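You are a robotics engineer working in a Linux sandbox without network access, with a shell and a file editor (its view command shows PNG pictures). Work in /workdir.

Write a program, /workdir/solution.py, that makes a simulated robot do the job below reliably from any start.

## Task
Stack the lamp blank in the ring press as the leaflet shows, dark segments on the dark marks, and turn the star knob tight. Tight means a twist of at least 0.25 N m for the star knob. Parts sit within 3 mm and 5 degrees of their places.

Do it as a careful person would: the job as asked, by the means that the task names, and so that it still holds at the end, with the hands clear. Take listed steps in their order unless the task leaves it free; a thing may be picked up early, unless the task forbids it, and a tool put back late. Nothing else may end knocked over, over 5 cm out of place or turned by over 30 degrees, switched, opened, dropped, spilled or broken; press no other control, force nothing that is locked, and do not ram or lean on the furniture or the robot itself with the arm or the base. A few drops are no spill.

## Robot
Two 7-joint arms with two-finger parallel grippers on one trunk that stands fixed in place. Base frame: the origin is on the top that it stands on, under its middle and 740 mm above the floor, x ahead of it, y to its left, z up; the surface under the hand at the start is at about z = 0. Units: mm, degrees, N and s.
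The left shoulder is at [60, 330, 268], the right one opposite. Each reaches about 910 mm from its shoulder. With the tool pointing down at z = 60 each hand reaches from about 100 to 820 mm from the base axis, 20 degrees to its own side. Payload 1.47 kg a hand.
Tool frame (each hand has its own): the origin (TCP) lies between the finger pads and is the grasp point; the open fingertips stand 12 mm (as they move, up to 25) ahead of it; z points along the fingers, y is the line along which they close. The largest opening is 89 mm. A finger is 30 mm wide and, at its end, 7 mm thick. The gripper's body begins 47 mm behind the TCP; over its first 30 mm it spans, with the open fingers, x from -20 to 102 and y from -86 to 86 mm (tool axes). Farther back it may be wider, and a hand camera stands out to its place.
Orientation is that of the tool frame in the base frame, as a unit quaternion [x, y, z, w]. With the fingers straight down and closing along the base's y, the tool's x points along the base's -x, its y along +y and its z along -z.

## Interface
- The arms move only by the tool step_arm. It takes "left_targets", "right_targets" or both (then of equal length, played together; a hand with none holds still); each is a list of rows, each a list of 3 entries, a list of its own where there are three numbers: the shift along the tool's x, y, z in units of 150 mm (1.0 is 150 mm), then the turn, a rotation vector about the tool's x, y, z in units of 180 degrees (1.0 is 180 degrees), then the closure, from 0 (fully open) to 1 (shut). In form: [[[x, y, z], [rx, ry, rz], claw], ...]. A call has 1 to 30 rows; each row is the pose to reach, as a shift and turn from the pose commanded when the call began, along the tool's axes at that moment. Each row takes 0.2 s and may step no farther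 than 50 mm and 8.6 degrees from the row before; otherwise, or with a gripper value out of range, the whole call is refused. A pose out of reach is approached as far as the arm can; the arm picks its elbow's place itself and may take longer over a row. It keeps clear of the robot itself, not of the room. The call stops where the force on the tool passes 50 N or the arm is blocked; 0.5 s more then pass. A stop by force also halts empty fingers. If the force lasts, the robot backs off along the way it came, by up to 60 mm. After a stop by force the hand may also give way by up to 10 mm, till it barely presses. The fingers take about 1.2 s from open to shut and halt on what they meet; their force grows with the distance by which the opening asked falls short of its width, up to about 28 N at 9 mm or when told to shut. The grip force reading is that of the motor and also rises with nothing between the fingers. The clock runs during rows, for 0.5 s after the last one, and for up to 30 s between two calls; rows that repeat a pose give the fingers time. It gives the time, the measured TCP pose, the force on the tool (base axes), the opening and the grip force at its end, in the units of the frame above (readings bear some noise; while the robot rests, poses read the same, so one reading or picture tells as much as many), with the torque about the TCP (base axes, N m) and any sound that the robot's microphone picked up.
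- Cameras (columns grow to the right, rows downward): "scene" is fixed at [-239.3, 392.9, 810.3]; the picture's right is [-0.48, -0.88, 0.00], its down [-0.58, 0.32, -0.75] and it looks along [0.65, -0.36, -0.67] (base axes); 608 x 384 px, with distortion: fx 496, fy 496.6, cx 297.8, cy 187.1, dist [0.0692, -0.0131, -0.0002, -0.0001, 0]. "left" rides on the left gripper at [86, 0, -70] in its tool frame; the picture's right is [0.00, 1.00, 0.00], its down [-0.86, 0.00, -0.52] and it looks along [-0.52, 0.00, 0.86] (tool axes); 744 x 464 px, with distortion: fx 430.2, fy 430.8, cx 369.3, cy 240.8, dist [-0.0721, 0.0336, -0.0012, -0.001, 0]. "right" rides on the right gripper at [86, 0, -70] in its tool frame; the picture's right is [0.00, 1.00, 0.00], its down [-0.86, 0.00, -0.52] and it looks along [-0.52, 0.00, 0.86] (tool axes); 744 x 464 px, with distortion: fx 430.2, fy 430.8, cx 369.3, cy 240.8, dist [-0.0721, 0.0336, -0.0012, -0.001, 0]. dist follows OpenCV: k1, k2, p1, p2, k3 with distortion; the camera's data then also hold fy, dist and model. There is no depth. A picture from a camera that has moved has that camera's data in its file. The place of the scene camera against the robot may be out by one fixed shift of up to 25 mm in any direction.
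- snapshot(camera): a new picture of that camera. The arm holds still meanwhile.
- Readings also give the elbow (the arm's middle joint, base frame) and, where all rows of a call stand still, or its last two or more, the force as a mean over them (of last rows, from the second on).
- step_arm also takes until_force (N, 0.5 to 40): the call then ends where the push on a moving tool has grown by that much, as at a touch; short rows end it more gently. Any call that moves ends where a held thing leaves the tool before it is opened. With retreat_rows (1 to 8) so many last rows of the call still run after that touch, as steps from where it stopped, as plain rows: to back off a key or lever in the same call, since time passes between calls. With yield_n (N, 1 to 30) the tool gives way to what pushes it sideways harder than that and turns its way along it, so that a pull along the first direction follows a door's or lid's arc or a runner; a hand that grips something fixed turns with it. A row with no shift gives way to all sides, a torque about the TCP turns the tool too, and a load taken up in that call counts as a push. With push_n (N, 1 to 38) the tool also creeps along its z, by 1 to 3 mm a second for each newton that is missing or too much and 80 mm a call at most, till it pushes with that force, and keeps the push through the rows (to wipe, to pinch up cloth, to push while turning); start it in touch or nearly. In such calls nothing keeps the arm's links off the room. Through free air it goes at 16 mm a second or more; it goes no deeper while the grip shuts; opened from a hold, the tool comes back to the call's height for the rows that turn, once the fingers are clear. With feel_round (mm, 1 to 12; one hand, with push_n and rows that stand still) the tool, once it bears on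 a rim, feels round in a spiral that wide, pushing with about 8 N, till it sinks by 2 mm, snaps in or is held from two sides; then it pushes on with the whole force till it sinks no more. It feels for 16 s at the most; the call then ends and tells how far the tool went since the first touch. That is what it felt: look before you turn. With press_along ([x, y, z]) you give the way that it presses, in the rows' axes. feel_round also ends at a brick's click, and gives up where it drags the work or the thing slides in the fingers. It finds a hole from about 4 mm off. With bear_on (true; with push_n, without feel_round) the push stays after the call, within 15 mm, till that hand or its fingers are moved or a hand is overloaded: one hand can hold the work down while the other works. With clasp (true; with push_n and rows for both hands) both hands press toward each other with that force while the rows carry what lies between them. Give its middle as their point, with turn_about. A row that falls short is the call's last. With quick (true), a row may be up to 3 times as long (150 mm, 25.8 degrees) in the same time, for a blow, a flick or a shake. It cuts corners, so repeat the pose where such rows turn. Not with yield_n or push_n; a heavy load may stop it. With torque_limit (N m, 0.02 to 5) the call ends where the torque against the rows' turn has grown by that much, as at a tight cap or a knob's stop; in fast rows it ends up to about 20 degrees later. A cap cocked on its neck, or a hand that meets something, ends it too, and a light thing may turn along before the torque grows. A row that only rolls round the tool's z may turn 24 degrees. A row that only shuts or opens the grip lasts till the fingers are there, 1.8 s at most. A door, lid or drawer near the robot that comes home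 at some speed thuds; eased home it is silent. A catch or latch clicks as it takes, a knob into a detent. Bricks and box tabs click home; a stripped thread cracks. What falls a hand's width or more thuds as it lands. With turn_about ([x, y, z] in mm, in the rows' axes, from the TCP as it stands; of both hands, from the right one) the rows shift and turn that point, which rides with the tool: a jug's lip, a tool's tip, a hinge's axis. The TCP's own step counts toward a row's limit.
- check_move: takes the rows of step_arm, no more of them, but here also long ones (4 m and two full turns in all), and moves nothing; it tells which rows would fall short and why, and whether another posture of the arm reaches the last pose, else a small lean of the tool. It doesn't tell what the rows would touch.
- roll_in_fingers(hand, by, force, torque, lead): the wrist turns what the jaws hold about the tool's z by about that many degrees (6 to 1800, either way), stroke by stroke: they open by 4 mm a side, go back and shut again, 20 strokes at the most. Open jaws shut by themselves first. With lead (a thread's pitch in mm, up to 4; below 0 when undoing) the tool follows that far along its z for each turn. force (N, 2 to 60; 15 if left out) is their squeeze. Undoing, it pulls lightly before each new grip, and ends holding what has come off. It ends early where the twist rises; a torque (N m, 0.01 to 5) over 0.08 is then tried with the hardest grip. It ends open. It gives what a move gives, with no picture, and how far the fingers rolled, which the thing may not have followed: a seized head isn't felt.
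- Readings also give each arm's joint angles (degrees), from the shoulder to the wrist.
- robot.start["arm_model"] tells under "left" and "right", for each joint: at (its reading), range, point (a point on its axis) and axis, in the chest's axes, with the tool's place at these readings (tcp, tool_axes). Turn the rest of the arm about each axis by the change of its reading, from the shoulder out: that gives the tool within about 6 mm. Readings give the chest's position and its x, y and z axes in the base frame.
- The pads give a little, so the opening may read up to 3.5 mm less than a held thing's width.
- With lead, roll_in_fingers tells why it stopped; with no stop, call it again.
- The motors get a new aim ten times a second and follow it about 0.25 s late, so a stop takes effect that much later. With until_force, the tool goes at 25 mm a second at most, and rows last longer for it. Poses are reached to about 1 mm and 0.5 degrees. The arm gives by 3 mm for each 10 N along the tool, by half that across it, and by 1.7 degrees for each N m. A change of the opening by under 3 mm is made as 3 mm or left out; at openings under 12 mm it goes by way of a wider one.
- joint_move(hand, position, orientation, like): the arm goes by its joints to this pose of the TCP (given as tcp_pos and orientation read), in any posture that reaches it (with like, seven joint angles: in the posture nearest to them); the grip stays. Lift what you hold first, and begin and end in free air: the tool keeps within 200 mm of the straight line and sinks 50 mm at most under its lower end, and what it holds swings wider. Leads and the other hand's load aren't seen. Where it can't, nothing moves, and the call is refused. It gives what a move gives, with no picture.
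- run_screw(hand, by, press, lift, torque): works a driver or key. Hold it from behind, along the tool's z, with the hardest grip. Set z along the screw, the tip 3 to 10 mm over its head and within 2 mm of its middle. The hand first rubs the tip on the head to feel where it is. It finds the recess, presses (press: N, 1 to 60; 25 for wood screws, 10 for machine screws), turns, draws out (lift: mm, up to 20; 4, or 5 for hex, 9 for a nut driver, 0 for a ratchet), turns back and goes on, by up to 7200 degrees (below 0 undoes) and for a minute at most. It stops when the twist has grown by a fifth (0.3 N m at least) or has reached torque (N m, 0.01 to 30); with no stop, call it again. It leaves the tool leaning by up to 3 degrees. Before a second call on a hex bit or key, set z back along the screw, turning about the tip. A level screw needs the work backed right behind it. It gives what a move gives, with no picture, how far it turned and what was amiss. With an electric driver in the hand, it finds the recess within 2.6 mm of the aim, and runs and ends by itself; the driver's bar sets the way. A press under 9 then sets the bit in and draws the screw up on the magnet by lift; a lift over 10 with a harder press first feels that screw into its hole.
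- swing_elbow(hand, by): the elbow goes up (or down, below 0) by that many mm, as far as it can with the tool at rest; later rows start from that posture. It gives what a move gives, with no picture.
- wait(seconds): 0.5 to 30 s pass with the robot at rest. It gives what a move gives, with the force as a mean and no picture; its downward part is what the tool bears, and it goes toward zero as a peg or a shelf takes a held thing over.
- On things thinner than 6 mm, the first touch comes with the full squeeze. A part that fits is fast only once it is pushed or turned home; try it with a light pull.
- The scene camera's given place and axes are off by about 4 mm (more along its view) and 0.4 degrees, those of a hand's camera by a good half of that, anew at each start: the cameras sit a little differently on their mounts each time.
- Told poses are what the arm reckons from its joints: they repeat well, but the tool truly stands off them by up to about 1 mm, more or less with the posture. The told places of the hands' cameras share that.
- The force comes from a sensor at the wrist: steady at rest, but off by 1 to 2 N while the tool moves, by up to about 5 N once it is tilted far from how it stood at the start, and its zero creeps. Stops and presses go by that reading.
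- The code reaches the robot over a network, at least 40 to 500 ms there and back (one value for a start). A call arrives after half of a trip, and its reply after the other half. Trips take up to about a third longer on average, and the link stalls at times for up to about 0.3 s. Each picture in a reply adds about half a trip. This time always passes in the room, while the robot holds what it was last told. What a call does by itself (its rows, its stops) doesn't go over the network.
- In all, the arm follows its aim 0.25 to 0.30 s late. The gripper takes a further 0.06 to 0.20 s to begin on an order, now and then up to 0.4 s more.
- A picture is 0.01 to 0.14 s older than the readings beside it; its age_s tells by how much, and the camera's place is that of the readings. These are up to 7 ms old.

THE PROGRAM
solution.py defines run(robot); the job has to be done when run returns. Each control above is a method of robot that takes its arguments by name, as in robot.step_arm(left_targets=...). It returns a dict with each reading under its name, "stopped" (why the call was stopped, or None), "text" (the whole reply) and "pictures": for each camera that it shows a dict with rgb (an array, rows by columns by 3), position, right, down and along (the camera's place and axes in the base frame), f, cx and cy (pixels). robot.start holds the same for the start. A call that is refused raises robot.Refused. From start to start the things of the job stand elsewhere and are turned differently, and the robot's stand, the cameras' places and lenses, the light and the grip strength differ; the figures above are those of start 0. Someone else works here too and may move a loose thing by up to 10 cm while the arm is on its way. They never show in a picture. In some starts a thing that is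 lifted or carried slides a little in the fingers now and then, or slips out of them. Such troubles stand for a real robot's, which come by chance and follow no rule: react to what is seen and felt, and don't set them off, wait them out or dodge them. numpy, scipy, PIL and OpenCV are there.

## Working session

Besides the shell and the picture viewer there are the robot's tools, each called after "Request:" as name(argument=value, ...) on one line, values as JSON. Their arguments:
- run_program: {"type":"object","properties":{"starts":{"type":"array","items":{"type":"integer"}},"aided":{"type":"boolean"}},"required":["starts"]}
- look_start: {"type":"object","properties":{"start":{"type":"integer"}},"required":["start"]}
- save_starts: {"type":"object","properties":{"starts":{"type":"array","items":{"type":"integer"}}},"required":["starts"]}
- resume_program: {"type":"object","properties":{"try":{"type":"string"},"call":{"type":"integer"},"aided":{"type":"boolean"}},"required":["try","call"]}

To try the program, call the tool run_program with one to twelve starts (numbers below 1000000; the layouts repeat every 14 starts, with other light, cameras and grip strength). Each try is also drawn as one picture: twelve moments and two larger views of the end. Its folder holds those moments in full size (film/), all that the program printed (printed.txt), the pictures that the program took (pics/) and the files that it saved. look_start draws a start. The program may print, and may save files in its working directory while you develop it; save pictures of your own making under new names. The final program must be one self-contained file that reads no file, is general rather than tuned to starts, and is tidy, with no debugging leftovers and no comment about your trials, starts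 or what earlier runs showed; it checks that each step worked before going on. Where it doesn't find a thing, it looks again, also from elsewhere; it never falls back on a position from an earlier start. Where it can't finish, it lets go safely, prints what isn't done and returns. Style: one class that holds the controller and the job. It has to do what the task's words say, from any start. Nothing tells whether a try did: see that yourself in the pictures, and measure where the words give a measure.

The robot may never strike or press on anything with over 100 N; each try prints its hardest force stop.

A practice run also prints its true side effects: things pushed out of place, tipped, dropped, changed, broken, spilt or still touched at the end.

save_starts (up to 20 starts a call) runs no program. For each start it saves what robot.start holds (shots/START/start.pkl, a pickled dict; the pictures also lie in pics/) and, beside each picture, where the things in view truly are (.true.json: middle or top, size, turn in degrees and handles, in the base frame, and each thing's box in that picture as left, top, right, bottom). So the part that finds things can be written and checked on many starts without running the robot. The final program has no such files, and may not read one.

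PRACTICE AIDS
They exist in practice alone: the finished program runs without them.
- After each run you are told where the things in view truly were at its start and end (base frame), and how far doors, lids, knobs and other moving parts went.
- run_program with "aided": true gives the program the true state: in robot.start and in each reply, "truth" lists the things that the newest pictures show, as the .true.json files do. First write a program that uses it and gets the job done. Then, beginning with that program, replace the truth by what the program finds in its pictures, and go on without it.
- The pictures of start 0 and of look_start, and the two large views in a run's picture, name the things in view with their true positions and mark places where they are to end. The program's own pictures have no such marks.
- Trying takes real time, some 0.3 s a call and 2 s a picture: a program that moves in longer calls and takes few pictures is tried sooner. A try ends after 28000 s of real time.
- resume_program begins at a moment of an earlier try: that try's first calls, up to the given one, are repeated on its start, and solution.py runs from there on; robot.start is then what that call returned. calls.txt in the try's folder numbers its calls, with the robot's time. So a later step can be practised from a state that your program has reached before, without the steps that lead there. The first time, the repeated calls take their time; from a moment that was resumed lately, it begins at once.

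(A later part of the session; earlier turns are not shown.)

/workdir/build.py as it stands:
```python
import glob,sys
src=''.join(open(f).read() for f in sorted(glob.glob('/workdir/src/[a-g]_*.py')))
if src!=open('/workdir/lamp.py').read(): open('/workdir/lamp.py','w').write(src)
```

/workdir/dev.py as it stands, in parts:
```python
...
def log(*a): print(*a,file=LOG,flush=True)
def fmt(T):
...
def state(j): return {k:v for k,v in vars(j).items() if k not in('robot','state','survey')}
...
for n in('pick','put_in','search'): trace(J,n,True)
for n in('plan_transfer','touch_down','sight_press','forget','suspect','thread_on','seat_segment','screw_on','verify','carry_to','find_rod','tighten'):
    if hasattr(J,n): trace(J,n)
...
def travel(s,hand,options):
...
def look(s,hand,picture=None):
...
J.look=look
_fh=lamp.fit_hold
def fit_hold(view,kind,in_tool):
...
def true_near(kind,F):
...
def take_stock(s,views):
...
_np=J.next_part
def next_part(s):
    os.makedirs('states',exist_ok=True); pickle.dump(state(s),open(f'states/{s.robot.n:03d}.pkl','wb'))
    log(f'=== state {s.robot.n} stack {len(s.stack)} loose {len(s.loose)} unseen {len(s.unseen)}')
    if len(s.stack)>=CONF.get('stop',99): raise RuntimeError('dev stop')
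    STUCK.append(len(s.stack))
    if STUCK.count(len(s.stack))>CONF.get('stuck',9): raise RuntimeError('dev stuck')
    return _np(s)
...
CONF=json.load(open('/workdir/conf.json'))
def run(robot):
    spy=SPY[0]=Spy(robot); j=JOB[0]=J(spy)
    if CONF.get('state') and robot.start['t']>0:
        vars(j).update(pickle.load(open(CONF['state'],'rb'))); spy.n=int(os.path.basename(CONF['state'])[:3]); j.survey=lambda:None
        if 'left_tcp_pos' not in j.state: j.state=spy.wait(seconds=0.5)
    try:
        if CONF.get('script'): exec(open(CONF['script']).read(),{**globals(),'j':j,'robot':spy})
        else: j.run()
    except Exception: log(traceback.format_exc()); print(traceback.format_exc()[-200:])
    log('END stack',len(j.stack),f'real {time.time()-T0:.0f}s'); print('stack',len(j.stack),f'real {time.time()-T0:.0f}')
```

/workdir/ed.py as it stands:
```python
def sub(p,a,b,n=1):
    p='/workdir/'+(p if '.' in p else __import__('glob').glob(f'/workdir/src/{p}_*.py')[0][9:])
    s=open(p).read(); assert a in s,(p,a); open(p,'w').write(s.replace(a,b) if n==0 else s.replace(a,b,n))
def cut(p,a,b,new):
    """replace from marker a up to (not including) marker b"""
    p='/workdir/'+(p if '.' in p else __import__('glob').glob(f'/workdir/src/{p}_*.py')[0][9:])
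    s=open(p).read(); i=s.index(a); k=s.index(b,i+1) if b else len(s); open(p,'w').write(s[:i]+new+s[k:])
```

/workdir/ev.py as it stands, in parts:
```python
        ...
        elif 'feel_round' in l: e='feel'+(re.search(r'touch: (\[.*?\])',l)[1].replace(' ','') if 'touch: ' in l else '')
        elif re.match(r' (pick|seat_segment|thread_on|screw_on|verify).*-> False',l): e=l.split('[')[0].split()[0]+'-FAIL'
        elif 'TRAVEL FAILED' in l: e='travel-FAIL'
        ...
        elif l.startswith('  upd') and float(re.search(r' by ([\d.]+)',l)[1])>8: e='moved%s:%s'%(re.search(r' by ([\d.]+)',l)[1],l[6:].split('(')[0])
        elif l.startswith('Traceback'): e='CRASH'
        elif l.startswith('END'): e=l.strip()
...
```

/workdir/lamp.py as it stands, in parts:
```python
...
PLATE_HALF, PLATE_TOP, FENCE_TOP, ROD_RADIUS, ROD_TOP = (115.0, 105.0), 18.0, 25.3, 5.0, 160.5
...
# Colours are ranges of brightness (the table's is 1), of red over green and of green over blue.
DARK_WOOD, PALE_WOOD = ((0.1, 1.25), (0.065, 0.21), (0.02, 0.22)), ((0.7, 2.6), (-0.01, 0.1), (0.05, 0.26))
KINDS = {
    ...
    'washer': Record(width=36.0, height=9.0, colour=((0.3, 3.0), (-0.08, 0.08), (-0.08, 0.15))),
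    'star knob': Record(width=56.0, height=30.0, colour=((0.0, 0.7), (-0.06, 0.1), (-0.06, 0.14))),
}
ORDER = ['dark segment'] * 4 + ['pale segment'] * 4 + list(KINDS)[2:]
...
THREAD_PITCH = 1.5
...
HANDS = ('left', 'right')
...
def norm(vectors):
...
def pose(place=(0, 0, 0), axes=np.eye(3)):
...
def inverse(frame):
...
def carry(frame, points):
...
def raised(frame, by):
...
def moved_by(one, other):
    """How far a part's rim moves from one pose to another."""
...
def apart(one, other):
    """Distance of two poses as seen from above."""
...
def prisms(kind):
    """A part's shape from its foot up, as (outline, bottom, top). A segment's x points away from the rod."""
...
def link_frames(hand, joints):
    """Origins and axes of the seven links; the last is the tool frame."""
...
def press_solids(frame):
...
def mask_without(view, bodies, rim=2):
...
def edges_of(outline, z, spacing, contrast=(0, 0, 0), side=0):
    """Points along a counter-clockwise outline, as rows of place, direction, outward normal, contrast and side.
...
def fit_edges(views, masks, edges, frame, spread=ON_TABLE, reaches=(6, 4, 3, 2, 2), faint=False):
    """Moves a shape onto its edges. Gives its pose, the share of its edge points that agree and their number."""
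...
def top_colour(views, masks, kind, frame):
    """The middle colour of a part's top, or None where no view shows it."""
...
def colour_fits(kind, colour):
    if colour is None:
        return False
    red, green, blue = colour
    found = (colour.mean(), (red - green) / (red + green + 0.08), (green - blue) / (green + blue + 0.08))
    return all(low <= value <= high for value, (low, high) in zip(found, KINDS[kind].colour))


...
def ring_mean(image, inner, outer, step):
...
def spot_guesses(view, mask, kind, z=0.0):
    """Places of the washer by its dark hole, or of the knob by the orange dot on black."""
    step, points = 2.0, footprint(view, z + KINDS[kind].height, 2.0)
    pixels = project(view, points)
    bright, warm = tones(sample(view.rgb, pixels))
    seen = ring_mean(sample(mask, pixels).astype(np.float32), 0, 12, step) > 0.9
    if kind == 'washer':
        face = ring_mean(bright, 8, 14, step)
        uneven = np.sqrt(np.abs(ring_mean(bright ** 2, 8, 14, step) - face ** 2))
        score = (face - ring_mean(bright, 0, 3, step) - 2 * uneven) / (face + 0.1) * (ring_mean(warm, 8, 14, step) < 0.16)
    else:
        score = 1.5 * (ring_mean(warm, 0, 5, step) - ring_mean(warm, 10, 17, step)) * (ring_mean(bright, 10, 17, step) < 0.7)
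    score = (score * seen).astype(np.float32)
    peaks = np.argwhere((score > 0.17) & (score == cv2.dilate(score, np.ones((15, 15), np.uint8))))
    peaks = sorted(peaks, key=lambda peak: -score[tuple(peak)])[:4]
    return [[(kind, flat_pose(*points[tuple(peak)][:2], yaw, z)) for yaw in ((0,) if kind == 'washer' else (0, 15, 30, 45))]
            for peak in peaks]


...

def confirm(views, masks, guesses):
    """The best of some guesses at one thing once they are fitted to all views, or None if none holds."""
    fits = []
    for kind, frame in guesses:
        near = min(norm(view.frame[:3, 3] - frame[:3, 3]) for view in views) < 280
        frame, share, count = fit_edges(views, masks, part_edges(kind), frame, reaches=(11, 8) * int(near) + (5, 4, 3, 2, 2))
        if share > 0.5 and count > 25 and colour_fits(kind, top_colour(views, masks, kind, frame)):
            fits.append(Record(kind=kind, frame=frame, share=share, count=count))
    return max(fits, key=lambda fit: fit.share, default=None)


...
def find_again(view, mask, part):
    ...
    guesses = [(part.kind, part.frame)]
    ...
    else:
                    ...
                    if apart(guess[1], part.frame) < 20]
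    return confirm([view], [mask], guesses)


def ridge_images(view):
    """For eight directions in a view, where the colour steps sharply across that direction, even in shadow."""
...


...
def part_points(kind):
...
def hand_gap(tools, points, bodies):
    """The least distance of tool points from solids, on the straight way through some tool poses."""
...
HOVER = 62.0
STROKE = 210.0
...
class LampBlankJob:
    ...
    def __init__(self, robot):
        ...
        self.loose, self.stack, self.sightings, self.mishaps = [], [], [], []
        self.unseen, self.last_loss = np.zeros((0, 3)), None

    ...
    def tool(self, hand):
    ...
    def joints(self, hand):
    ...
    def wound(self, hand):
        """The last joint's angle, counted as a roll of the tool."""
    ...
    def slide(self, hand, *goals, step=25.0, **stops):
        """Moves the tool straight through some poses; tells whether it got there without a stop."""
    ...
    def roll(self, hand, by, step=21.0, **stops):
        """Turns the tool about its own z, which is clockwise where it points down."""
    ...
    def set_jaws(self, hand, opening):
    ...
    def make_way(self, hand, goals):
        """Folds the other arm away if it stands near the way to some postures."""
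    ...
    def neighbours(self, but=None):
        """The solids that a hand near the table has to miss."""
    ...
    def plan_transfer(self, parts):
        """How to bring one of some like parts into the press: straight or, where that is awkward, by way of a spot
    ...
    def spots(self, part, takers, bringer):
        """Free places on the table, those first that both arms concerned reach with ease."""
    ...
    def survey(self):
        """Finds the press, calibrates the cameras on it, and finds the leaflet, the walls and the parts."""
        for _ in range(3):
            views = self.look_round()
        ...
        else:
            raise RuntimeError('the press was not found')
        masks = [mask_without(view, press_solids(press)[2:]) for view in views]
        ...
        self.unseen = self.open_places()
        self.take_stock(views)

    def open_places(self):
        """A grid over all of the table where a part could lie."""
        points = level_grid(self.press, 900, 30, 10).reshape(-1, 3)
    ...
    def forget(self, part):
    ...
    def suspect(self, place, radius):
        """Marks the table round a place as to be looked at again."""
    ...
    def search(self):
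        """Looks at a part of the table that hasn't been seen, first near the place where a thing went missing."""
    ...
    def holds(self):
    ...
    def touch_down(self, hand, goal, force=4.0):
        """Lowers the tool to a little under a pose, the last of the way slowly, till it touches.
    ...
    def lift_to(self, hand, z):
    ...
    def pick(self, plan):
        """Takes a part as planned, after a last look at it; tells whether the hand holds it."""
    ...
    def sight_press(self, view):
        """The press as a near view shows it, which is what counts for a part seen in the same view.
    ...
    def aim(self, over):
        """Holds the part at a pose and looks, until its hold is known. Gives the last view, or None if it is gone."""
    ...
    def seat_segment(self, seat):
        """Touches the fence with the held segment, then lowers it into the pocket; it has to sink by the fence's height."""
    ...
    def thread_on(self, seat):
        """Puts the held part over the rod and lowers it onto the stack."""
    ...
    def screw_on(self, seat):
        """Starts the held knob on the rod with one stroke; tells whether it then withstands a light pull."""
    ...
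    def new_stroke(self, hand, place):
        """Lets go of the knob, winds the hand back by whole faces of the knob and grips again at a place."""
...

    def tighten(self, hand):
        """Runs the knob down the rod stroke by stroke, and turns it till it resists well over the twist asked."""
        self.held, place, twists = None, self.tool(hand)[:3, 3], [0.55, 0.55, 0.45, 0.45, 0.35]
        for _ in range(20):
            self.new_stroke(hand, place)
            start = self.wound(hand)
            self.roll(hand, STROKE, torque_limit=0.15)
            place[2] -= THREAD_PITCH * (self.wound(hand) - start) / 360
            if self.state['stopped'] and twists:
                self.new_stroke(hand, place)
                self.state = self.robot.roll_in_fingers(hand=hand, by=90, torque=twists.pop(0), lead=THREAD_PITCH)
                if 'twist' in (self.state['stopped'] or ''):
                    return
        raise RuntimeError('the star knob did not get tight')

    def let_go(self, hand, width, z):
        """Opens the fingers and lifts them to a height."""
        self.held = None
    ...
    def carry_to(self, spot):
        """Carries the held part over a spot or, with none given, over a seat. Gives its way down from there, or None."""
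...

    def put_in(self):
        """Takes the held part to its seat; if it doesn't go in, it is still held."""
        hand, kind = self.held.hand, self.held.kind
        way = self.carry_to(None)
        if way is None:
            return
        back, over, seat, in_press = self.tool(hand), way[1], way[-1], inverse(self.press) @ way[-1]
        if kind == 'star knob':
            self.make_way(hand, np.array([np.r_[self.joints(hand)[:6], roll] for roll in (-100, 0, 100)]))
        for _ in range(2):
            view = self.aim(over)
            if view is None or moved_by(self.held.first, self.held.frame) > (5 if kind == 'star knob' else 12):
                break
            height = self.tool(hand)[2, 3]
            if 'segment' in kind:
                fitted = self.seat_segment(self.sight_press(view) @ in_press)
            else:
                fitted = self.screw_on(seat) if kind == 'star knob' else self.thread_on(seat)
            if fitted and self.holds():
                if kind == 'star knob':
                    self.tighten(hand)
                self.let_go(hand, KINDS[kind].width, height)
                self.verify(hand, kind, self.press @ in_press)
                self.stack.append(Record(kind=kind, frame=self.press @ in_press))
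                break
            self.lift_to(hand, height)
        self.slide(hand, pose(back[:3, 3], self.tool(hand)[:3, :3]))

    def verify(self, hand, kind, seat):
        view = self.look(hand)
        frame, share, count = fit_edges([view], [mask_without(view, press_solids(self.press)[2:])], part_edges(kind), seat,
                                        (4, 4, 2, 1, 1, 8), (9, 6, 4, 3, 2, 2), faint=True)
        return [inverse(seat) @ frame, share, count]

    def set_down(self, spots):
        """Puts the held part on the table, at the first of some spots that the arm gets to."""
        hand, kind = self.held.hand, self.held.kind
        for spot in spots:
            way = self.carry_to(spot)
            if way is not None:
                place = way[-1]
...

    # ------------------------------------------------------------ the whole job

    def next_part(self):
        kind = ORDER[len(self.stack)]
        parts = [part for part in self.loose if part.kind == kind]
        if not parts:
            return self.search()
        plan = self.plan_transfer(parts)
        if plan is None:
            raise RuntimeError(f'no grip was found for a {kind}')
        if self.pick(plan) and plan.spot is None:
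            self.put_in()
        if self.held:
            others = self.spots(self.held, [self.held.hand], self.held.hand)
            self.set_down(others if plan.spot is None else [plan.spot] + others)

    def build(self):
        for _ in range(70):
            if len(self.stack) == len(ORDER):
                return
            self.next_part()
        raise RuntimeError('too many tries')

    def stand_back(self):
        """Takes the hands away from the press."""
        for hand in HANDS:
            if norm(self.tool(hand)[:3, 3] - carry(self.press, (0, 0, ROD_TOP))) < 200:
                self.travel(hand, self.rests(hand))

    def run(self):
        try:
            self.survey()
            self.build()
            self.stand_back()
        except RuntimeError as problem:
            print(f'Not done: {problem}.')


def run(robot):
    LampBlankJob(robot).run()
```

View /workdir/pics/a.png

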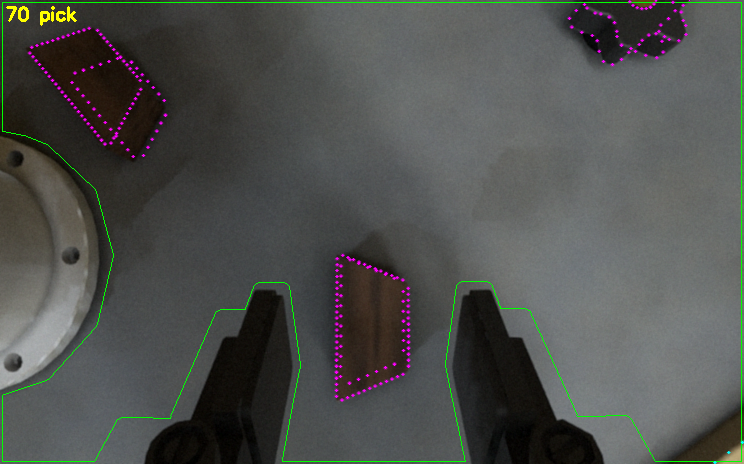

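```bash
cd /workdir && cat > /tmp/e3.py <<'EOF'
from ed import *
sub('a','((0.1, 1.25), (0.065, 0.21), (0.02, 0.22))','((0.08, 1.25), (0.065, 0.24), (0.02, 0.28))')
sub('a','((0.0, 0.7), (-0.06, 0.1)','((0.0, 1.2), (-0.06, 0.1)')
sub('d','(ring_mean(bright, 10, 17, step) < 0.7)','(ring_mean(bright, 10, 17, step) < 1.2)')
sub('d','''def confirm(views, masks, guesses):
    """The best of some guesses at one thing once they are fitted to all views, or None if none holds."""''','''def confirm(views, masks, guesses, known=None):
    """The best of some guesses at one thing once they are fitted to all views, or None if none holds.
    Where the thing is known to lie, its colour doesn't count."""''')
sub('d','''        if share > 0.5 and count > 25 and colour_fits(kind, top_colour(views, masks, kind, frame)):
''','''        expected = known is not None and apart(frame, known) < 6
        if share > 0.5 and count > 25 and (expected or colour_fits(kind, top_colour(views, masks, kind, frame))):
''')
sub('d','return confirm([view], [mask], guesses)','return confirm([view], [mask], guesses, part.frame)')
sub('d','''def ridge_images(''','''def lies_at(view, mask, kind, seat):
    """Whether a view shows a part's top edges where they are when it lies in a seat."""
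    outline, _, top = prisms(kind)[-1]
    frame, share, _ = fit_edges([view], [mask], edges_of(outline, top, 2.5), seat, (3, 3, 0.3, 1e-3, 1e-3, 4),
                                (6, 4, 3, 2, 2), faint=True)
    return share > 0.35 and apart(frame, seat) < 3.5


def ridge_images(''')
sub('f','self.unseen, self.last_loss = np.zeros((0, 3)), None','self.unseen, self.last_loss, self.tight = np.zeros((0, 3)), None, False')
cut('g','    def tighten(','    def let_go(','''    def tighten(self, hand):
        """Runs the knob down the rod stroke by stroke, and turns it till it resists well over the twist asked.
        Tells whether it does."""
        self.held, place, twists = None, self.tool(hand)[:3, 3], [0.55, 0.55, 0.45, 0.45, 0.35]
        for _ in range(20):
            self.new_stroke(hand, place)
            start = self.wound(hand)
            self.roll(hand, STROKE, torque_limit=0.15)
            place[2] -= THREAD_PITCH * (self.wound(hand) - start) / 360
            if self.state['stopped'] and twists:
                self.new_stroke(hand, place)
                self.state = self.robot.roll_in_fingers(hand=hand, by=90, torque=twists.pop(0), lead=THREAD_PITCH)
                if 'twist' in (self.state['stopped'] or ''):
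                    return True
        return False

''')
cut('g','    def put_in(','    def set_down(','''    def put_in(self):
        """Takes the held part to its seat; if it doesn't go in, it is still held."""
        hand, kind = self.held.hand, self.held.kind
        way = self.carry_to(None)
        if way is None:
            return
        back, posture, over, in_press = self.tool(hand), self.joints(hand), way[1], inverse(self.press) @ way[-1]
        if kind == 'star knob':
            self.make_way(hand, np.array([np.r_[posture[:6], roll] for roll in (-100, 0, 100)]))
        for attempt in range(3):
            view = self.aim(over)
            if view is None or moved_by(self.held.first, self.held.frame) > (5 if kind == 'star knob' else 12):
                break
            height, seat = self.tool(hand)[2, 3], self.press @ in_press
            if 'segment' in kind:
                fitted = self.seat_segment(self.sight_press(view) @ in_press)
            else:
                fitted = self.screw_on(seat) if kind == 'star knob' else self.thread_on(seat)
            if not (fitted and self.holds()):
                self.lift_to(hand, height)
            elif self.leave_seated(height, self.press @ in_press, attempt == 0):
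                self.stack.append(Record(kind=kind, frame=self.press @ in_press))
                self.mishaps = []
                break
        else:
            self.mishaps.append((hand, posture))
        self.slide(hand, pose(back[:3, 3], self.tool(hand)[:3, :3]))

    def leave_seated(self, height, seat, look):
        """Lets go of a seated part and lifts the hand to a height; the knob is turned tight first.
        A segment that then isn't seen in its seat is taken up again. Tells whether the part was left."""
        held, hand, grip = self.held, self.held.hand, self.tool(self.held.hand)
        if held.kind == 'star knob':
            self.tight = self.tighten(hand)
        self.let_go(hand, held.width, height)
        if look and 'segment' in held.kind:
            view = self.look(hand)
            if not lies_at(view, mask_without(view, press_solids(self.press)[2:]), held.kind, seat):
                self.slide(hand, grip, step=2, until_force=4)
                self.set_jaws(hand, 0)
                self.held = held
                self.lift_to(hand, height)
        return self.held is None

''')
cut('g','    def set_down(','    # ------------------------------------------------------------ the whole job','''    def set_down(self, first=None):
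        """Puts the held part on the table: at the spot given, else at the first free one that the arm gets to."""
        hand, kind = self.held.hand, self.held.kind
        for spot in [first] * (first is not None) + self.spots(self.held, [hand], hand):
            way = self.carry_to(spot)
            if way is None:
                continue
            view = self.aim(raised(way[-1], 45))
            if view is None:
                return
            self.take_stock([view])
            if hand_gap(way[-1:], part_points(kind), self.neighbours()) > 4:
                height = self.tool(hand)[2, 3] + HOVER - 45
                self.touch_down(hand, way[-1] @ inverse(self.held.frame))
                self.let_go(hand, self.held.width, height)
                self.loose.append(Record(kind=kind, frame=way[-1], seen_from=300, seen_in=None))
                return
        self.touch_down(hand, raised(self.tool(hand), -(self.tool(hand) @ self.held.frame)[2, 3]))
        self.let_go(hand, self.held.width, self.tool(hand)[2, 3] + HOVER)
        self.suspect(self.tool(hand)[:3, 3], 170)

''')
cut('g','    def next_part(','def run(robot)','''    def next_part(self):
        """One try at the part that comes next: a look for it, a move to a better spot, or the move into the press."""
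        kind = ORDER[len(self.stack)]
        parts = [part for part in self.loose if part.kind == kind]
        plan = self.plan_transfer(parts) if parts else None
        if plan is None:
            for part in parts:
                self.forget(part)
            return self.search()
        if self.pick(plan) and plan.spot is None:
            self.put_in()
        if self.held:
            self.set_down(plan.spot)

    def build(self):
        """Stacks part after part, till all are in or one has had too many tries."""
        tries = 0
        while len(self.stack) < len(ORDER) and tries < 30:
            count = len(self.stack)
            self.next_part()
            tries = (tries + 1) * (len(self.stack) == count)

    def stand_back(self):
        """Puts down what is still held, and takes the hands away from the press."""
        if self.held:
            self.set_down()
        rod = carry(self.press, (0, 0, ROD_TOP))
        for hand in HANDS:
            if norm(self.tool(hand)[:3, 3] - rod) < 250:
                rests = self.rests(hand)
                rests.cost += np.maximum(300 - norm(link_frames(hand, rests.joints)[0][:, 6] - rod), 0)
                self.travel(hand, rests)

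    def run(self):
        if self.survey():
            try:
                self.build()
            except self.robot.Refused as refusal:
                print(f'A move was refused: {refusal}')
            self.stand_back()
        else:
            print('The ring press was not found.')
        if len(self.stack) < len(ORDER):
            print(f'Not done: {", ".join(ORDER[len(self.stack):])} not stacked, and the star knob not turned tight.')
        else:
            print('Done.' if self.tight else 'Not done: all is stacked, but the star knob is not tight.')


''')
sub('g','''            raise RuntimeError('the press was not found')''','''            return False''')
sub('g','''        self.take_stock(views)

''','''        self.take_stock(views)
        return True

''')
sub('g','''finds the leaflet, the walls and the parts."""''','''finds the leaflet, the walls and the parts.
        Tells whether the press was found."""''')
sub('dev.py',"j.survey=lambda:None","j.survey=lambda:True")
sub('dev.py',"'verify',","'leave_seated',")
sub('dev.py',"    except Exception: log(","    except RuntimeError as e: log('ABORT',e)\n    except Exception: log(")
sub('dev.py',"_fh=lamp.fit_hold","""_la=lamp.lies_at
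def lies_at(view,mask,kind,seat):
    o,_,top=prisms(kind)[-1]; f,sh,c=fit_edges([view],[mask],edges_of(o,top,2.5),seat,(3,3,0.3,1e-3,1e-3,4),(6,4,3,2,2),faint=True)
    r=_la(view,mask,kind,seat); log(f' lies_at {r} share{sh:.2f} off{apart(f,seat):.1f}',fmt(seat),true_near(kind,seat)); return r
lamp.lies_at=lies_at
_fh=lamp.fit_hold""")
sub('ev.py','screw_on|verify)','screw_on|leave_seated|tighten)')
sub('ev.py',"elif l.startswith('Traceback')","elif l.startswith(' plan_transfer') and '-> None' in l: e='NOPLAN'\n        elif l.startswith('Traceback')")
EOF
PYTHONPATH=. python3 /tmp/e3.py; python3 build.py; python3 -c "import lamp"; cat solution.py conf.json
```

```text
import sys; sys.path.insert(0,'/workdir')
from dev import run
{}
```

Request:
run_program(starts=[29,30,36,37,39,38], aided=true)

```text
start 29: the program ran to its end; ended at 399 s after 216 calls; force stops 0; side effects: none; picture: runs/026_start29/film.png
truly, at the start (base frame, mm): dark segment middle [213.0, -369.0, 13.0], turned -159.0 degrees; pale segment middle [40.0, -450.0, 13.0], turned -45.0 degrees; dark segment middle [200.0, 58.0, 13.0], turned -143.0 degrees; pale segment middle [332.0, -221.0, 13.0], turned 87.0 degrees; dark segment middle [31.0, 140.0, 13.0], turned 45.0 degrees; pale segment middle [254.0, -578.0, 13.0], turned -174.0 degrees; dark segment middle [75.0, 220.0, 13.0], turned -139.0 degrees; pale segment middle [16.0, -622.0, 13.0], turned -16.0 degrees; shoulder disc middle [399.0, 142.0, 18.0], turned 142.0 degrees; large neck ring middle [324.0, -332.0, 10.0], turned 177.0 degrees; middle neck ring middle [142.0, -457.0, 10.0], turned 176.0 degrees; small neck ring middle [177.0, -542.0, 10.0], turned 127.0 degrees; thick washer middle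 [287.0, -453.0, 5.0], turned 175.0 degrees
truly, at the end (base frame, mm): dark segment middle [195.0, -130.0, 31.0], turned -180.0 degrees; pale segment middle [40.0, -450.0, 13.0], turned -45.0 degrees; dark segment middle [134.0, -191.0, 31.0], turned -90.0 degrees; pale segment middle [332.0, -221.0, 13.0], turned 87.0 degrees; dark segment middle [211.0, 58.0, 15.0], turned 87.0 degrees; pale segment middle [254.0, -578.0, 13.0], turned -174.0 degrees; pale segment middle [16.0, -622.0, 13.0], turned -16.0 degrees; shoulder disc middle [399.0, 142.0, 18.0], turned 142.0 degrees; large neck ring middle [324.0, -332.0, 10.0], turned 177.0 degrees; middle neck ring middle [142.0, -457.0, 10.0], turned 176.0 degrees; small neck ring middle [177.0, -542.0, 10.0], turned 127.0 degrees; thick washer middle [287.0, -453.0, 5.0], turned 175.0 degrees; star knob middle [217.0, 257.0, 15.0], turned 67.0 degrees
stack 3 real 412

start 30: the program ran to its end; ended at 1265 s after 580 calls; force stops 0; side effects: none; picture: runs/026_start30/film.png
truly, at the start (base frame, mm): dark segment middle [200.0, 302.0, 13.0], turned 84.0 degrees; pale segment middle [92.0, -38.0, 13.0], turned -10.0 degrees; dark segment middle [417.0, 12.0, 13.0], turned 81.0 degrees; pale segment middle [254.0, -121.0, 13.0], turned 141.0 degrees; dark segment middle [479.0, 394.0, 13.0], turned 21.0 degrees; pale segment middle [-97.0, -255.0, 13.0], turned 63.0 degrees; dark segment middle [595.0, 315.0, 13.0], turned -101.0 degrees; pale segment middle [-187.0, -45.0, 13.0], turned -159.0 degrees; shoulder disc middle [482.0, 175.0, 18.0], turned -36.0 degrees; large neck ring middle [55.0, -137.0, 10.0], turned 123.0 degrees; middle neck ring middle [293.0, -36.0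, 10.0], turned 37.0 degrees; small neck ring middle [83.0, 178.0, 10.0], turned 54.0 degrees; thick washer middle [324.0, -109.0, 5.0], turned 69.0 degrees; star knob middle [253.0, 498.0, 15.0], turned 143.0 degrees; leaflet middle [499.0, -210.0, 133.0], turned -141.0 degrees
truly, at the end (base frame, mm): dark segment middle [173.0, 124.0, 31.0], turned -135.0 degrees; pale segment middle [155.0, 81.0, 31.0], turned -90.0 degrees; dark segment middle [174.0, 39.0, 31.0], turned -45.0 degrees; shoulder disc middle [215.0, 81.0, 62.0], turned 27.0 degrees; large neck ring middle [216.0, 82.0, 90.0], turned 69.0 degrees; middle neck ring middle [216.0, 82.0, 110.0], turned 62.0 degrees; small neck ring middle [216.0, 81.0, 130.0], turned 39.0 degrees; thick washer middle [216.0, 81.0, 144.0], turned 55.0 degrees; star knob middle [216.0, 81.0, 164.0], turned 156.0 degrees; leaflet middle [499.0, -210.0, 133.0], turned -141.0 degrees
Done.
stack 14 real 1206

start 36: the program ran to its end; ended at 1121 s after 706 calls; force stops 0; side effects: none; picture: runs/026_start36/film.png
truly, at the start (base frame, mm): dark segment middle [244.0, 604.0, 13.0], turned 92.0 degrees; pale segment middle [187.0, -40.0, 13.0], turned -178.0 degrees; dark segment middle [-72.0, 485.0, 13.0], turned 123.0 degrees; pale segment middle [112.0, -46.0, 13.0], turned 61.0 degrees; dark segment middle [374.0, 268.0, 13.0], turned -137.0 degrees; pale segment middle [223.0, -117.0, 13.0], turned -84.0 degrees; shoulder disc middle [281.0, 460.0, 18.0], turned -1.0 degrees; large neck ring middle [75.0, -159.0, 10.0], turned 163.0 degrees; middle neck ring middle [439.0, -9.0, 10.0], turned 56.0 degrees; thick washer middle [356.0, 100.0, 5.0], turned -46.0 degrees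; star knob middle [421.0, 545.0, 15.0], turned 142.0 degrees; leaflet middle [606.0, 152.0, 133.0], turned -94.0 degrees
truly, at the end (base frame, mm): pale segment middle [210.0, -30.0, 13.0], turned 90.0 degrees; dark segment middle [195.0, 150.0, 31.0], turned 1.0 degrees; pale segment middle [238.0, 253.0, 31.0], turned 135.0 degrees; dark segment middle [135.0, 210.0, 31.0], turned -89.0 degrees; pale segment middle [153.0, 168.0, 31.0], turned -44.0 degrees; dark segment middle [195.0, 270.0, 31.0], turned -180.0 degrees; pale segment middle [238.0, 168.0, 31.0], turned 45.0 degrees; large neck ring middle [75.0, -159.0, 10.0], turned 163.0 degrees; middle neck ring middle [439.0, -9.0, 10.0], turned 56.0 degrees; small neck ring middle [189.0, -278.0, 10.0], turned -109.0 degrees; thick washer middle [356.0, 100.0, 5.0], turned -46.0 degrees; star knob middle [421.0, 545.0, 15.0], turned 142.0 degrees; leaflet middle [606.0, 152.0, 133.0], turned -94.0 degrees
stack 7 real 1027

start 37: the program ran to its end; ended at 603 s after 341 calls; force stops 0; side effects: none; picture: runs/026_start37/film.png
truly, at the start (base frame, mm): dark segment middle [852.0, 283.0, 13.0], turned -82.0 degrees; pale segment middle [278.0, -38.0, 13.0], turned -33.0 degrees; dark segment middle [536.0, -166.0, 13.0], turned 133.0 degrees; pale segment middle [439.0, -85.0, 13.0], turned 10.0 degrees; dark segment middle [491.0, 210.0, 13.0], turned -157.0 degrees; pale segment middle [148.0, -116.0, 13.0], turned 134.0 degrees; dark segment middle [727.0, 64.0, 13.0], turned 14.0 degrees; pale segment middle [86.0, 140.0, 13.0], turned -172.0 degrees; shoulder disc middle [705.0, -80.0, 18.0], turned -18.0 degrees; large neck ring middle [413.0, -166.0,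 10.0], turned -50.0 degrees; middle neck ring middle [392.0, 192.0, 10.0], turned -47.0 degrees; small neck ring middle [348.0, 289.0, 10.0], turned -6.0 degrees; thick washer middle [177.0, 156.0, 5.0], turned -131.0 degrees; star knob middle [897.0, 87.0, 15.0], turned 79.0 degrees; leaflet middle [439.0, -338.0, 133.0], turned 175.0 degrees
truly, at the end (base frame, mm): dark segment middle [460.0, 115.0, 31.0], turned -180.0 degrees; pale segment middle [502.0, 12.0, 31.0], turned 45.0 degrees; dark segment middle [401.0, 55.0, 31.0], turned -90.0 degrees; pale segment middle [418.0, 97.0, 31.0], turned -135.0 degrees; dark segment middle [520.0, 56.0, 31.0], turned 90.0 degrees; pale segment middle [502.0, 98.0, 31.0], turned 135.0 degrees; shoulder disc middle [459.0, 55.0, 62.0], turned -114.0 degrees; large neck ring middle [460.0, 54.0, 90.0], turned -67.0 degrees; middle neck ring middle [451.0, 110.0, 68.0], turned -29.0 degrees; small neck ring middle [348.0, 289.0, 10.0], turned -6.0 degrees; thick washer middle [177.0, 156.0, 5.0], turned -131.0 degrees; leaflet middle [439.0, -338.0, 133.0], turned 175.0 degrees
stack 10 real 546

start 39: the program ran to its end; ended at 202 s after 112 calls; force stops 0; side effects: none; picture: runs/026_start39/film.png
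truly, at the start (base frame, mm): dark segment middle [658.0, 98.0, 13.0], turned 169.0 degrees; pale segment middle [168.0, 293.0, 13.0], turned -19.0 degrees; dark segment middle [717.0, 197.0, 13.0], turned 149.0 degrees; pale segment middle [274.0, 81.0, 13.0], turned -84.0 degrees; dark segment middle [766.0, 123.0, 13.0], turned -161.0 degrees; pale segment middle [431.0, 269.0, 13.0], turned 58.0 degrees; dark segment middle [921.0, 197.0, 13.0], turned 80.0 degrees; pale segment middle [121.0, 23.0, 13.0], turned -44.0 degrees; shoulder disc middle [657.0, -54.0, 18.0], turned 99.0 degrees; large neck ring middle [436.0, -89.0, 10.0], turned 132.0 degrees; middle neck ring middle [558.0, 211.0, 10.0], turned 2.0 degrees; small neck ring middle [317.0, 293.0, 10.0], turned -128.0 degrees; thick washer middle [334.0, -127.0, 5.0], turned 89.0 degrees; star knob middle [805.0, -109.0, 15.0], turned 118.0 degrees; leaflet middle [368.0, -355.0, 133.0], turned -176.0 degrees
truly, at the end (base frame, mm): dark segment middle [459.0, 115.0, 31.0], turned 180.0 degrees; pale segment middle [168.0, 293.0, 13.0], turned -19.0 degrees; dark segment middle [519.0, 55.0, 31.0], turned 90.0 degrees; pale segment middle [274.0, 81.0, 13.0], turned -84.0 degrees; dark segment middle [459.0, -5.0, 31.0], turned 0.0 degrees; pale segment middle [431.0, 269.0, 13.0], turned 58.0 degrees; dark segment middle [921.0, 197.0, 13.0], turned 80.0 degrees; pale segment middle [121.0, 23.0, 13.0], turned -44.0 degrees; shoulder disc middle [657.0, -54.0, 18.0], turned 99.0 degrees; large neck ring middle [436.0, -89.0, 10.0], turned 132.0 degrees; middle neck ring middle [558.0, 211.0, 10.0], turned 2.0 degrees; small neck ring middle [317.0, 293.0, 10.0], turned -128.0 degrees;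 thick washer middle [334.0, -127.0, 5.0], turned 89.0 degrees; star knob middle [805.0, -109.0, 15.0], turned 118.0 degrees; leaflet middle [368.0, -355.0, 133.0], turned -176.0 degrees
stack 3 real 190

start 38: the program ran to its end; ended at 763 s after 450 calls; force stops 0; side effects: none; picture: runs/026_start38/film.png
truly, at the start (base frame, mm): dark segment middle [455.0, -147.0, 13.0], turned 38.0 degrees; pale segment middle [534.0, 194.0, 13.0], turned -22.0 degrees; dark segment middle [627.0, 199.0, 13.0], turned -109.0 degrees; pale segment middle [285.0, 130.0, 13.0], turned -56.0 degrees; dark segment middle [866.0, 65.0, 13.0], turned 1.0 degrees; pale segment middle [132.0, 197.0, 13.0], turned 33.0 degrees; dark segment middle [874.0, 164.0, 13.0], turned -111.0 degrees; pale segment middle [384.0, 235.0, 13.0], turned 116.0 degrees; shoulder disc middle [678.0, -73.0, 18.0], turned -50.0 degrees; large neck ring middle [293.0, -81.0, 10.0], turned 101.0 degrees; middle neck ring middle [260.0, 35.0, 10.0], turned 111.0 degrees; small neck ring middle [187.0, 39.0, 10.0], turned 167.0 degrees; thick washer middle [92.0, 66.0, 5.0], turned 22.0 degrees; star knob middle [653.0, 109.0, 15.0], turned -133.0 degrees; leaflet middle [449.0, -338.0, 133.0], turned -174.0 degrees
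truly, at the end (base frame, mm): dark segment middle [520.0, 55.0, 31.0], turned 91.0 degrees; pale segment middle [501.0, 97.0, 31.0], turned 135.0 degrees; dark segment middle [400.0, 55.0, 31.0], turned -90.0 degrees; pale segment middle [417.0, 97.0, 31.0], turned -135.0 degrees; dark segment middle [459.0, 115.0, 31.0], turned -180.0 degrees; shoulder disc middle [461.0, 54.0, 62.0], turned -47.0 degrees; large neck ring middle [460.0, 55.0, 90.0], turned 121.0 degrees; middle neck ring middle [460.0, 55.0, 110.0], turned 107.0 degrees; small neck ring middle [460.0, 56.0, 130.0], turned -153.0 degrees; thick washer middle [459.0, 55.0, 144.0], turned -58.0 degrees; star knob middle [460.0, 55.0, 164.0], turned -135.0 degrees; leaflet middle [449.0, -338.0, 133.0], turned -174.0 degrees
Done.
stack 14 real 732
```

```bash
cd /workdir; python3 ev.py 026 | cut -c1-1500
```

```text
026_start29 s3#97 fetch; s3#109 travel-FAIL; s3#109 pick-FAIL; s3#109 fetch; s3#125 near-11idx504; s3#131 refused; s3#136 slid(1,3,-0deg); s3#143 travel-FAIL; s3#143 pick-FAIL; s3#175 SOUND:STOP stopped (left hand): the held thing left the tool heard: thud | stopped (left hand): the held thin; s3#181 search; s3#189 search; s3#191 search; s3#193 search; s3#195 fetch; s3#205 slid(-14,11,0deg); s3#216 END stack 3 real 412s
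026_start30 s0#23 pick-FAIL; s0#29 forget:dark segment; s0#29 forget:dark segment; s0#29 pick-FAIL; s3#132 search; s5#203 fetch; s5#223 refused; s5#226 refused; s6#258 fetch; s6#279 travel-FAIL; s7#320 fetch; s11#462 feel[-0.5,-0.1,-40.0]; s12#483 feel[0.0,-1.6,-0.3]; s13#506 slid(-1,2,1deg); s13#580 END stack 14 real 1206s
026_start36 s6#162 fetch; s7#217 fetch; s7#245 refused; s7#273 refused; s7#275 refused; s7#277 refused; s7#279 refused; s7#280 refused; s7#281 refused; s7#283 refused; s7#285 refused; s7#286 refused; s7#287 refused; s7#289 refused; s7#291 refused; s7#292 refused; s7#293 refused; s7#294 refused; s7#295 refused; s7#295 travel-FAIL; s7#321 refused; s7#322 refused; s7#323 refused; s7#325 refused; s7#326 refused; s7#327 refused; s7#328 refused; s7#329 refused; s7#330 refused; s7#331 refused; s7#332 refused; s7#333 refused; s7#334 refused; s7#335 refused; s7#336 refused; s7#337 refused; s7#337 travel-FAIL; s7#341 refused; s7#363 refused; s7#365 refused; s7#367 refused; s7#369 refused; s7#370 refused; s7#371 refused; s7#373 refused; s7#374 refused; s7#382 refused; s7#384 refused; s7#386 refused; s7#388 refused; s7#390 refused; s7#391 refused; s7#393 refused; s7#395 refused; s7#395 travel-FAIL; s7#418 refused; s7#426 refused; s7#428 refused; s7#429 refused; s7#431 refused; s7#432 refused; s7#433 refused; s7#435 refused; s7#436 refused; s7#437 refused; s7#438 refused; s7#439 refused; s7#440 refused; s7#450 refused; s7#452 refused; s7#454 refused; s7#456 refused; s7#456 travel-FAIL; s7#459 refused; s7#482 refused; s7#487 refused; s7#489 refused; s7#491 refused; s7#493 refused; s7#494 refused; s7#495 refused; s7#496 refused; s7#498 refused; s7#500 refused; s7#502 refused; s7#504 refused; s7#506 refused; s7#507 refused; s7#508 refused; s7#509 refused; s7#510 refused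; s7#510 travel-FAIL; 
026_start37 s1#52 refused; s2#77 slid(-4,1,-4deg); s2#78 refused; s2#81 refused; s3#94 fetch; s4#156 slid(-6,6,-3deg); s7#227 refused; s7#241 slid(-6,8,2deg); s8#277 feel; s10#314 SOUND:TOP stopped (left hand): the held thing left the tool stopped (left hand): the held thing left the tool; s10#318 search; s10#325 search; s10#327 search; s10#329 search; s10#331 search; s10#333 search; s10#336 search; s10#339 search; s10#341 END stack 10 real 546s
026_start38 s0#16 near-10idx181; s2#74 refused; s3#87 fetch; s3#118 SOUND:STOP stopped in row 5 (left hand): the held thing left the tool; s3#119 pick-FAIL; s3#119 search; s8#280 feel[-0.4,-0.3,-3.2]; s9#301 feel[-0.8,-1.4,-79.4]; s10#319 feel[-0.2,-1.7,-61.2]; s13#450 END stack 14 real 732s
026_start39 s0#15 near-16idx181; s3#87 search; s3#91 search; s3#93 search; s3#95 search; s3#98 search; s3#100 search; s3#103 search; s3#107 search; s3#110 search; s3#112 END stack 3 real 190s
```

```bash
cd /workdir && sed -n '/#136 /,/#181 /p' runs/026_start29/log.txt | cut -c1-230; echo ------; sed -n '/#305 /,/#318 /p' runs/026_start37/log.txt | cut -c1-260
```

```text
  #136 look right by check_hold
 fit_hold change [ 0.7 -0.4  3.2  0.  -0.3 -0. ] world (209.1,58.1,42.3 y134.7 t0.1) true [210.0, 58.0, 56.0] yaw135 tilt0
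  #137 t240 step_ r 1  p[210.4  61.2  78.8] F[-0.4  0.2 -0.6] M[-3. -6.  0.] op30.1 g22.2  
  #138 look right by check_hold
 fit_hold change [-0.  0. -0.  0.  0. -0.] world (210.6,61.3,44.1 y135.2 t0.1) true [211.0, 61.0, 59.0] yaw135 tilt0
  #139 t243 step_ r 9 {'until_force': 8.0} p[210.   59.6  45.8] F[ 0.2  0.3 -0.2] M[-4.  2.  1.] op30.1 g22.2  
  #140 t246 step_ r 13 {'until_force': 4.0} p[210.2  59.8  33.5] F[ 0.  -0.3  0.3] M[ 4. -2.  0.] op30.1 g21.7 STOP stopped in row 13 (right hand): the force on the tool changed by as much as was asked 
 touch_down[right (209.8,59.9,34.7 y-134.9 t179.6)] -> -1.24 [6s]
  #141 t248 step_ r 1  p[210.2  59.8  33.4] F[-0.1  0.1 -0.1] M[-2. -2.  1.] op41.9 g0.0  
  #142 t249 step_ r 6  p[209.5  59.3  95.9] F[-0.1 -0.1 -0.2] M[ 1. -2.  0.] op41.9 g0.0  
=== state 142 stack 3 loose 11 unseen 302
 plan_transfer[[dark segment(210.0,60.0,0.0 y135.0 t0.0)]] -> plan[left dark segment(210.0,60.0,0.0 y135.0 t0.0) lean36 w30.0 play18 c125 spotNone]
pick(plan[left dark segment(210.0,60.0,0.0 y135.0 t0.0) lean36 w30.0 play18 c125 spotNone]) real263
  #143 t251 step_ l 1  p[450.2 104.  273. ] F[0.5 0.  0.3] M[0. 9. 0.] op48.0 g0.0  
 TRAVEL FAILED left
 pick -> False [33s]
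=== state 143 stack 3 loose 11 unseen 302
 plan_transfer[[dark segment(210.0,60.0,0.0 y135.0 t0.0)]] -> plan[left dark segment(210.0,60.0,0.0 y135.0 t0.0) lean36 w30.0 play18 c142 spotNone]
pick(plan[left dark segment(210.0,60.0,0.0 y135.0 t0.0) lean36 w30.0 play18 c142 spotNone]) real296
  #144 t282 step_ l 1  p[450.2 104.  273. ] F[ 0.5 -0.1  0.1] M[2. 8. 0.] op48.0 g0.1  
  #145 t288 joint r  dq2 p[301.   56.5 204.9] F[ 0.2 -0.2  0.1] M[ 1.  2. -1.] op41.9 g0.2  
  #146 t289 joint r  dq2 p[335.8  20.7 346.2] F[ 0.3  0.5 -0.2] M[ 0. -2. -6.] op41.9 g0.1  
  #147 t291 joint r  dq1 p[312.7 -44.8 455. ] F[ 0.5  0.8 -0.5] M[ 5. -3. -6.] op41.9 g0.1  
  #148 t292 joint r  dq3 p[199.5 -62.2 638.3] F[ 0.2  0.8 -0.4] M[10. -6. -8.] op41.9 g0.1  
  #149 t294 joint r  dq39 p[  -2.1 -127.3  761. ] F[ 0.4 -0.3 -0.1] M[ 4. -7.  2.] op41.9 g0.1  
  #150 t296 joint r  dq1 p[-103.2 -185.4  784.7] F[ 0.4  0.6 -0.6] M[17. -8. -2.] op41.9 g0.1  
  #151 t297 joint r  dq2 p[-377.5 -167.2  688.3] F[-0.4  0.3 -0.1] M[8. 3. 0.] op41.9 g0.0  
  #152 t298 joint r  dq1 p[-559.7 -293.7  500.8] F[ 0.   0.5 -0.6] M[ 6.  7. 12.] op41.9 g0.1  
  #153 t300 joint r  dq2 p[-570.1 -511.8  331.7] F[-0.4  0.3 -0.4] M[-1.  1.  6.] op41.9 g0.1  
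  #154 t301 joint r  dq2 p[-427.9 -708.   247.6] F[-0.7  0.5  0.3] M[ -4. -11.   9.] op41.9 g0.1  
  #155 t303 joint r  dq4 p[-224.9 -792.5  241.9] F[-0.2 -0.1  0. ] M[ 2. -4.  2.] op41.9 g0.1  
  #156 t304 joint r  dq4 p[ -56.9 -765.2  273.3] F[-0.1  0.6  0. ] M[-9. -2.  0.] op41.9 g0.1  
  #157 t307 joint l  dq0 p[348.1  27.9 259.7] F[ 0.3 -0.4  0.2] M[6. 6. 1.] op48.0 g0.1  
  #158 t309 joint l  dq1 p[257.    6.7 200.1] F[ 0.4 -0.4 -0.3] M[6. 5. 4.] op48.0 g0.1  
  #159 t311 joint l  dq1 p[205.1  55.1 101. ] F[ 0.6 -0.6 -0.2] M[10.  7.  8.] op48.0 g0.0  
  #160 look left by pick
  upd dark segment(210.8,59.8,-0.0 y135.0 t0.0) by 0.9 true [211.0, 60.0, 13.0] yaw135 tilt0
  #161 t312 step_ l 1  p[205.3  54.1  79.8] F[ 0.4 -0.4 -0.6] M[9. 4. 6.] op48.0 g0.1  
  #162 t315 step_ l 11 {'until_force': 6} p[205.9  54.6  39.3] F[ 0.5 -0.3 -0.6] M[7. 4. 5.] op48.0 g0.0  
  #163 t316 step_ l 1  p[205.5  54.6  39.3] F[ 0.8 -0.4 -0.1] M[8. 9. 8.] op30.1 g22.3  
  #164 t318 step_ l 6  p[205.6  55.2 101.3] F[ 0.6 -0.7 -0.8] M[12.  4.  8.] op30.1 g22.1  
  #165 look left by check_hold
 fit_hold change [-1.6  0.   0.2  0.   0.  -0. ] world (210.1,59.6,60.9 y135.1 t0.1) true [211.0, 60.0, 75.0] yaw135 tilt0
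 pick -> True [46s]
put_in() real342
  #166 t323 joint r  dq1 p[ 181.8 -747.1  336.6] F[-0.2  0.2  0.1] M[-3. -4.  1.] op41.9 g0.0  
  #167 t324 joint r  dq1 p[ 362.3 -606.   395.4] F[-0.4  0.1  0.2] M[ 0. -6.  0.] op41.9 g0.0  
  #168 t325 joint r  dq0 p[ 431.7 -400.1  448.3] F[-0.5  0.4 -0.1] M[-5. -8. -1.] op41.9 g0.0  
  #169 t328 joint r  dq0 p[ 377.6 -205.1  493.9] F[0.1 0.6 0.2] M[-8.  1. -5.] op41.9 g0.0  
  #170 t329 joint r  dq2 p[231.2 -85.8 531.2] F[0.1 0.4 0.1] M[-4.  1. -4.] op41.9 g0.0  
  #171 t330 joint r  dq2 p[ 40.9 -51.4 540.4] F[ 0.3  0.6 -0.5] M[-5.  2. -3.] op41.9 g0.0  
  #172 t333 joint r  dq3 p[-118.2 -138.6  549.7] F[-0.1  0.2  0. ] M[-2.  0. -3.] op41.9 g0.1  
  #173 t335 joint r  dq5 p[-226.   -79.3  439.2] F[-0.2  0.3  0.1] M[-5. -2. -1.] op41.9 g0.1  
  #174 t336 joint r  dq5 p[-330.8 -105.2  273.5] F[ 0.2  0.9 -0.3] M[-13.   4.   0.] op41.9 g0.0  
  #175 t338 joint l  dq14 p[144.2 -78.7 186.6] F[ 2.2 -0.2  0.6] M[ 6. 26.  1.] op0.0 g16.9 STOP stopped (left hand): the held thing left the tool heard: thud | stopped (left hand): the held thing left the tool; the commanded pose
  #176 t340 joint l  dq7 p[ 134.9 -160.7  252.2] F[0.2 0.3 0.8] M[-2.  1.  1.] op0.0 g17.2  
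  #177 t342 joint l  dq1 p[ 172.3 -220.8  235.3] F[0.5 0.6 0.9] M[-5.  0.  5.] op0.0 g17.3  
  #178 t344 joint l  dq3 p[ 200.8 -258.2  138.3] F[0.  0.8 1. ] M[-9. -9.  8.] op0.0 g17.4  
 carry_to[None] -> [(194.4,-257.9,98.0 y-89.9 t0.0) (194.4,-255.9,64.0 y-89.9 t0.0) (194.4,-255.9,28.0 y-89.9 t0.0) (194.4,-249.9,28.0 y-89.9 t0.0) (194.4,-249.9,18.0 y-89.9 t0.0)] [22s]
  #179 t345 step_ l 2  p[ 200.9 -255.1  104.4] F[-0.2  0.6  0.9] M[ -6. -10.   6.] op0.0 g17.3  
 suspect[[ 200.9 -255.1  104.4] 250] -> None
  #180 t347 step_ l 1  p[ 200.8 -255.1  104.3] F[-0.2  0.4  1.2] M[ -5. -11.   5.] op59.5 g0.0  
  #181 t348 step_ l 2  p[ 200.7 -259.1  138.5] F[0.2 0.8 0.4] M[-9. -2.  8.] op59.5 g0.1  
------
  #305 t550 joint l  dq1 p[722.3 250.7 140.9] F[-2.6 -0.9  0.1] M[ 12. -28.  -3.] op69.5 g0.1  
  #306 t552 joint l  dq1 p[638.4 206.7 107.7] F[-2.4 -1.5  0.4] M[ 20. -24.  18.] op69.5 g0.0  
  #307 t554 joint l  dq2 p[391.3 196.6  92.3] F[ 0.5 -0.5  0.3] M[ 9.  2. -6.] op69.5 g0.1  
  #308 look left by pick
  upd middle ring(391.4,192.1,-0.0 y0.0 t0.0) by 1.1 true [392.0, 192.0, 10.0] yaw-47 tilt0
  #309 t556 step_ l 1  p[391.4 198.   69.4] F[ 0.3 -0.9  0.3] M[14.  2. -5.] op69.5 g0.1  
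  #310 t558 step_ l 10 {'until_force': 6} p[391.2 197.7  30. ] F[ 0.3 -0.6  0.4] M[12.  0. -3.] op69.5 g0.0  
  #311 t560 step_ l 1  p[391.  197.7  30. ] F[ 0.6 -0.6  0.6] M[11.  1. -6.] op48.8 g27.6  
  #312 t562 step_ l 6  p[391.5 197.7  92.1] F[ 0.6 -0.9  0. ] M[14.  4. -5.] op48.8 g27.6  
  #313 look left by check_hold
 fit_hold change [ 0.5  0.2  0.1  0.  -0.   0. ] world (391.4,191.9,62.4 y-0.1 t0.5) true [392.0, 192.0, 72.0] yaw-47 tilt0
 pick -> True [16s]
put_in() real512
  #314 t566 joint l  dq4 p[451.8  99.2 201.1] F[-0.1 -0.9  0.5] M[17. -3.  2.] op17.2 g1.8 STOP stopped (left hand): the held thing left the tool stopped (left hand): the held thing left the tool; the commanded pose is now the measured one
  #315 t567 joint l  dq6 p[457.3  60.2 235.3] F[-0.5 -1.1  0. ] M[14. -8.  8.] op0.0 g16.3  
 carry_to[None] -> [(459.2,54.6,205.5 y20.1 t0.0) (459.2,54.6,180.5 y20.1 t0.0) (459.2,54.6,100.0 y20.1 t0.0)] [5s]
  #316 t568 step_ l 2  p[457.1  59.9 210. ] F[-0.8 -1.2  0.4] M[19. -9. 10.] op0.0 g16.3  
 suspect[[457.1  59.9 210. ] 250] -> None
  #317 t570 step_ l 1  p[457.1  60.1 210. ] F[-0.7 -1.1  0.2] M[16. -8.  9.] op60.0 g0.0  
  #318 t572 step_ l 2  p[457.6  61.2 235.9] F[-0.2 -1.2  0.4] M[18. -5.  5.] op60.0 g0.0  
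```

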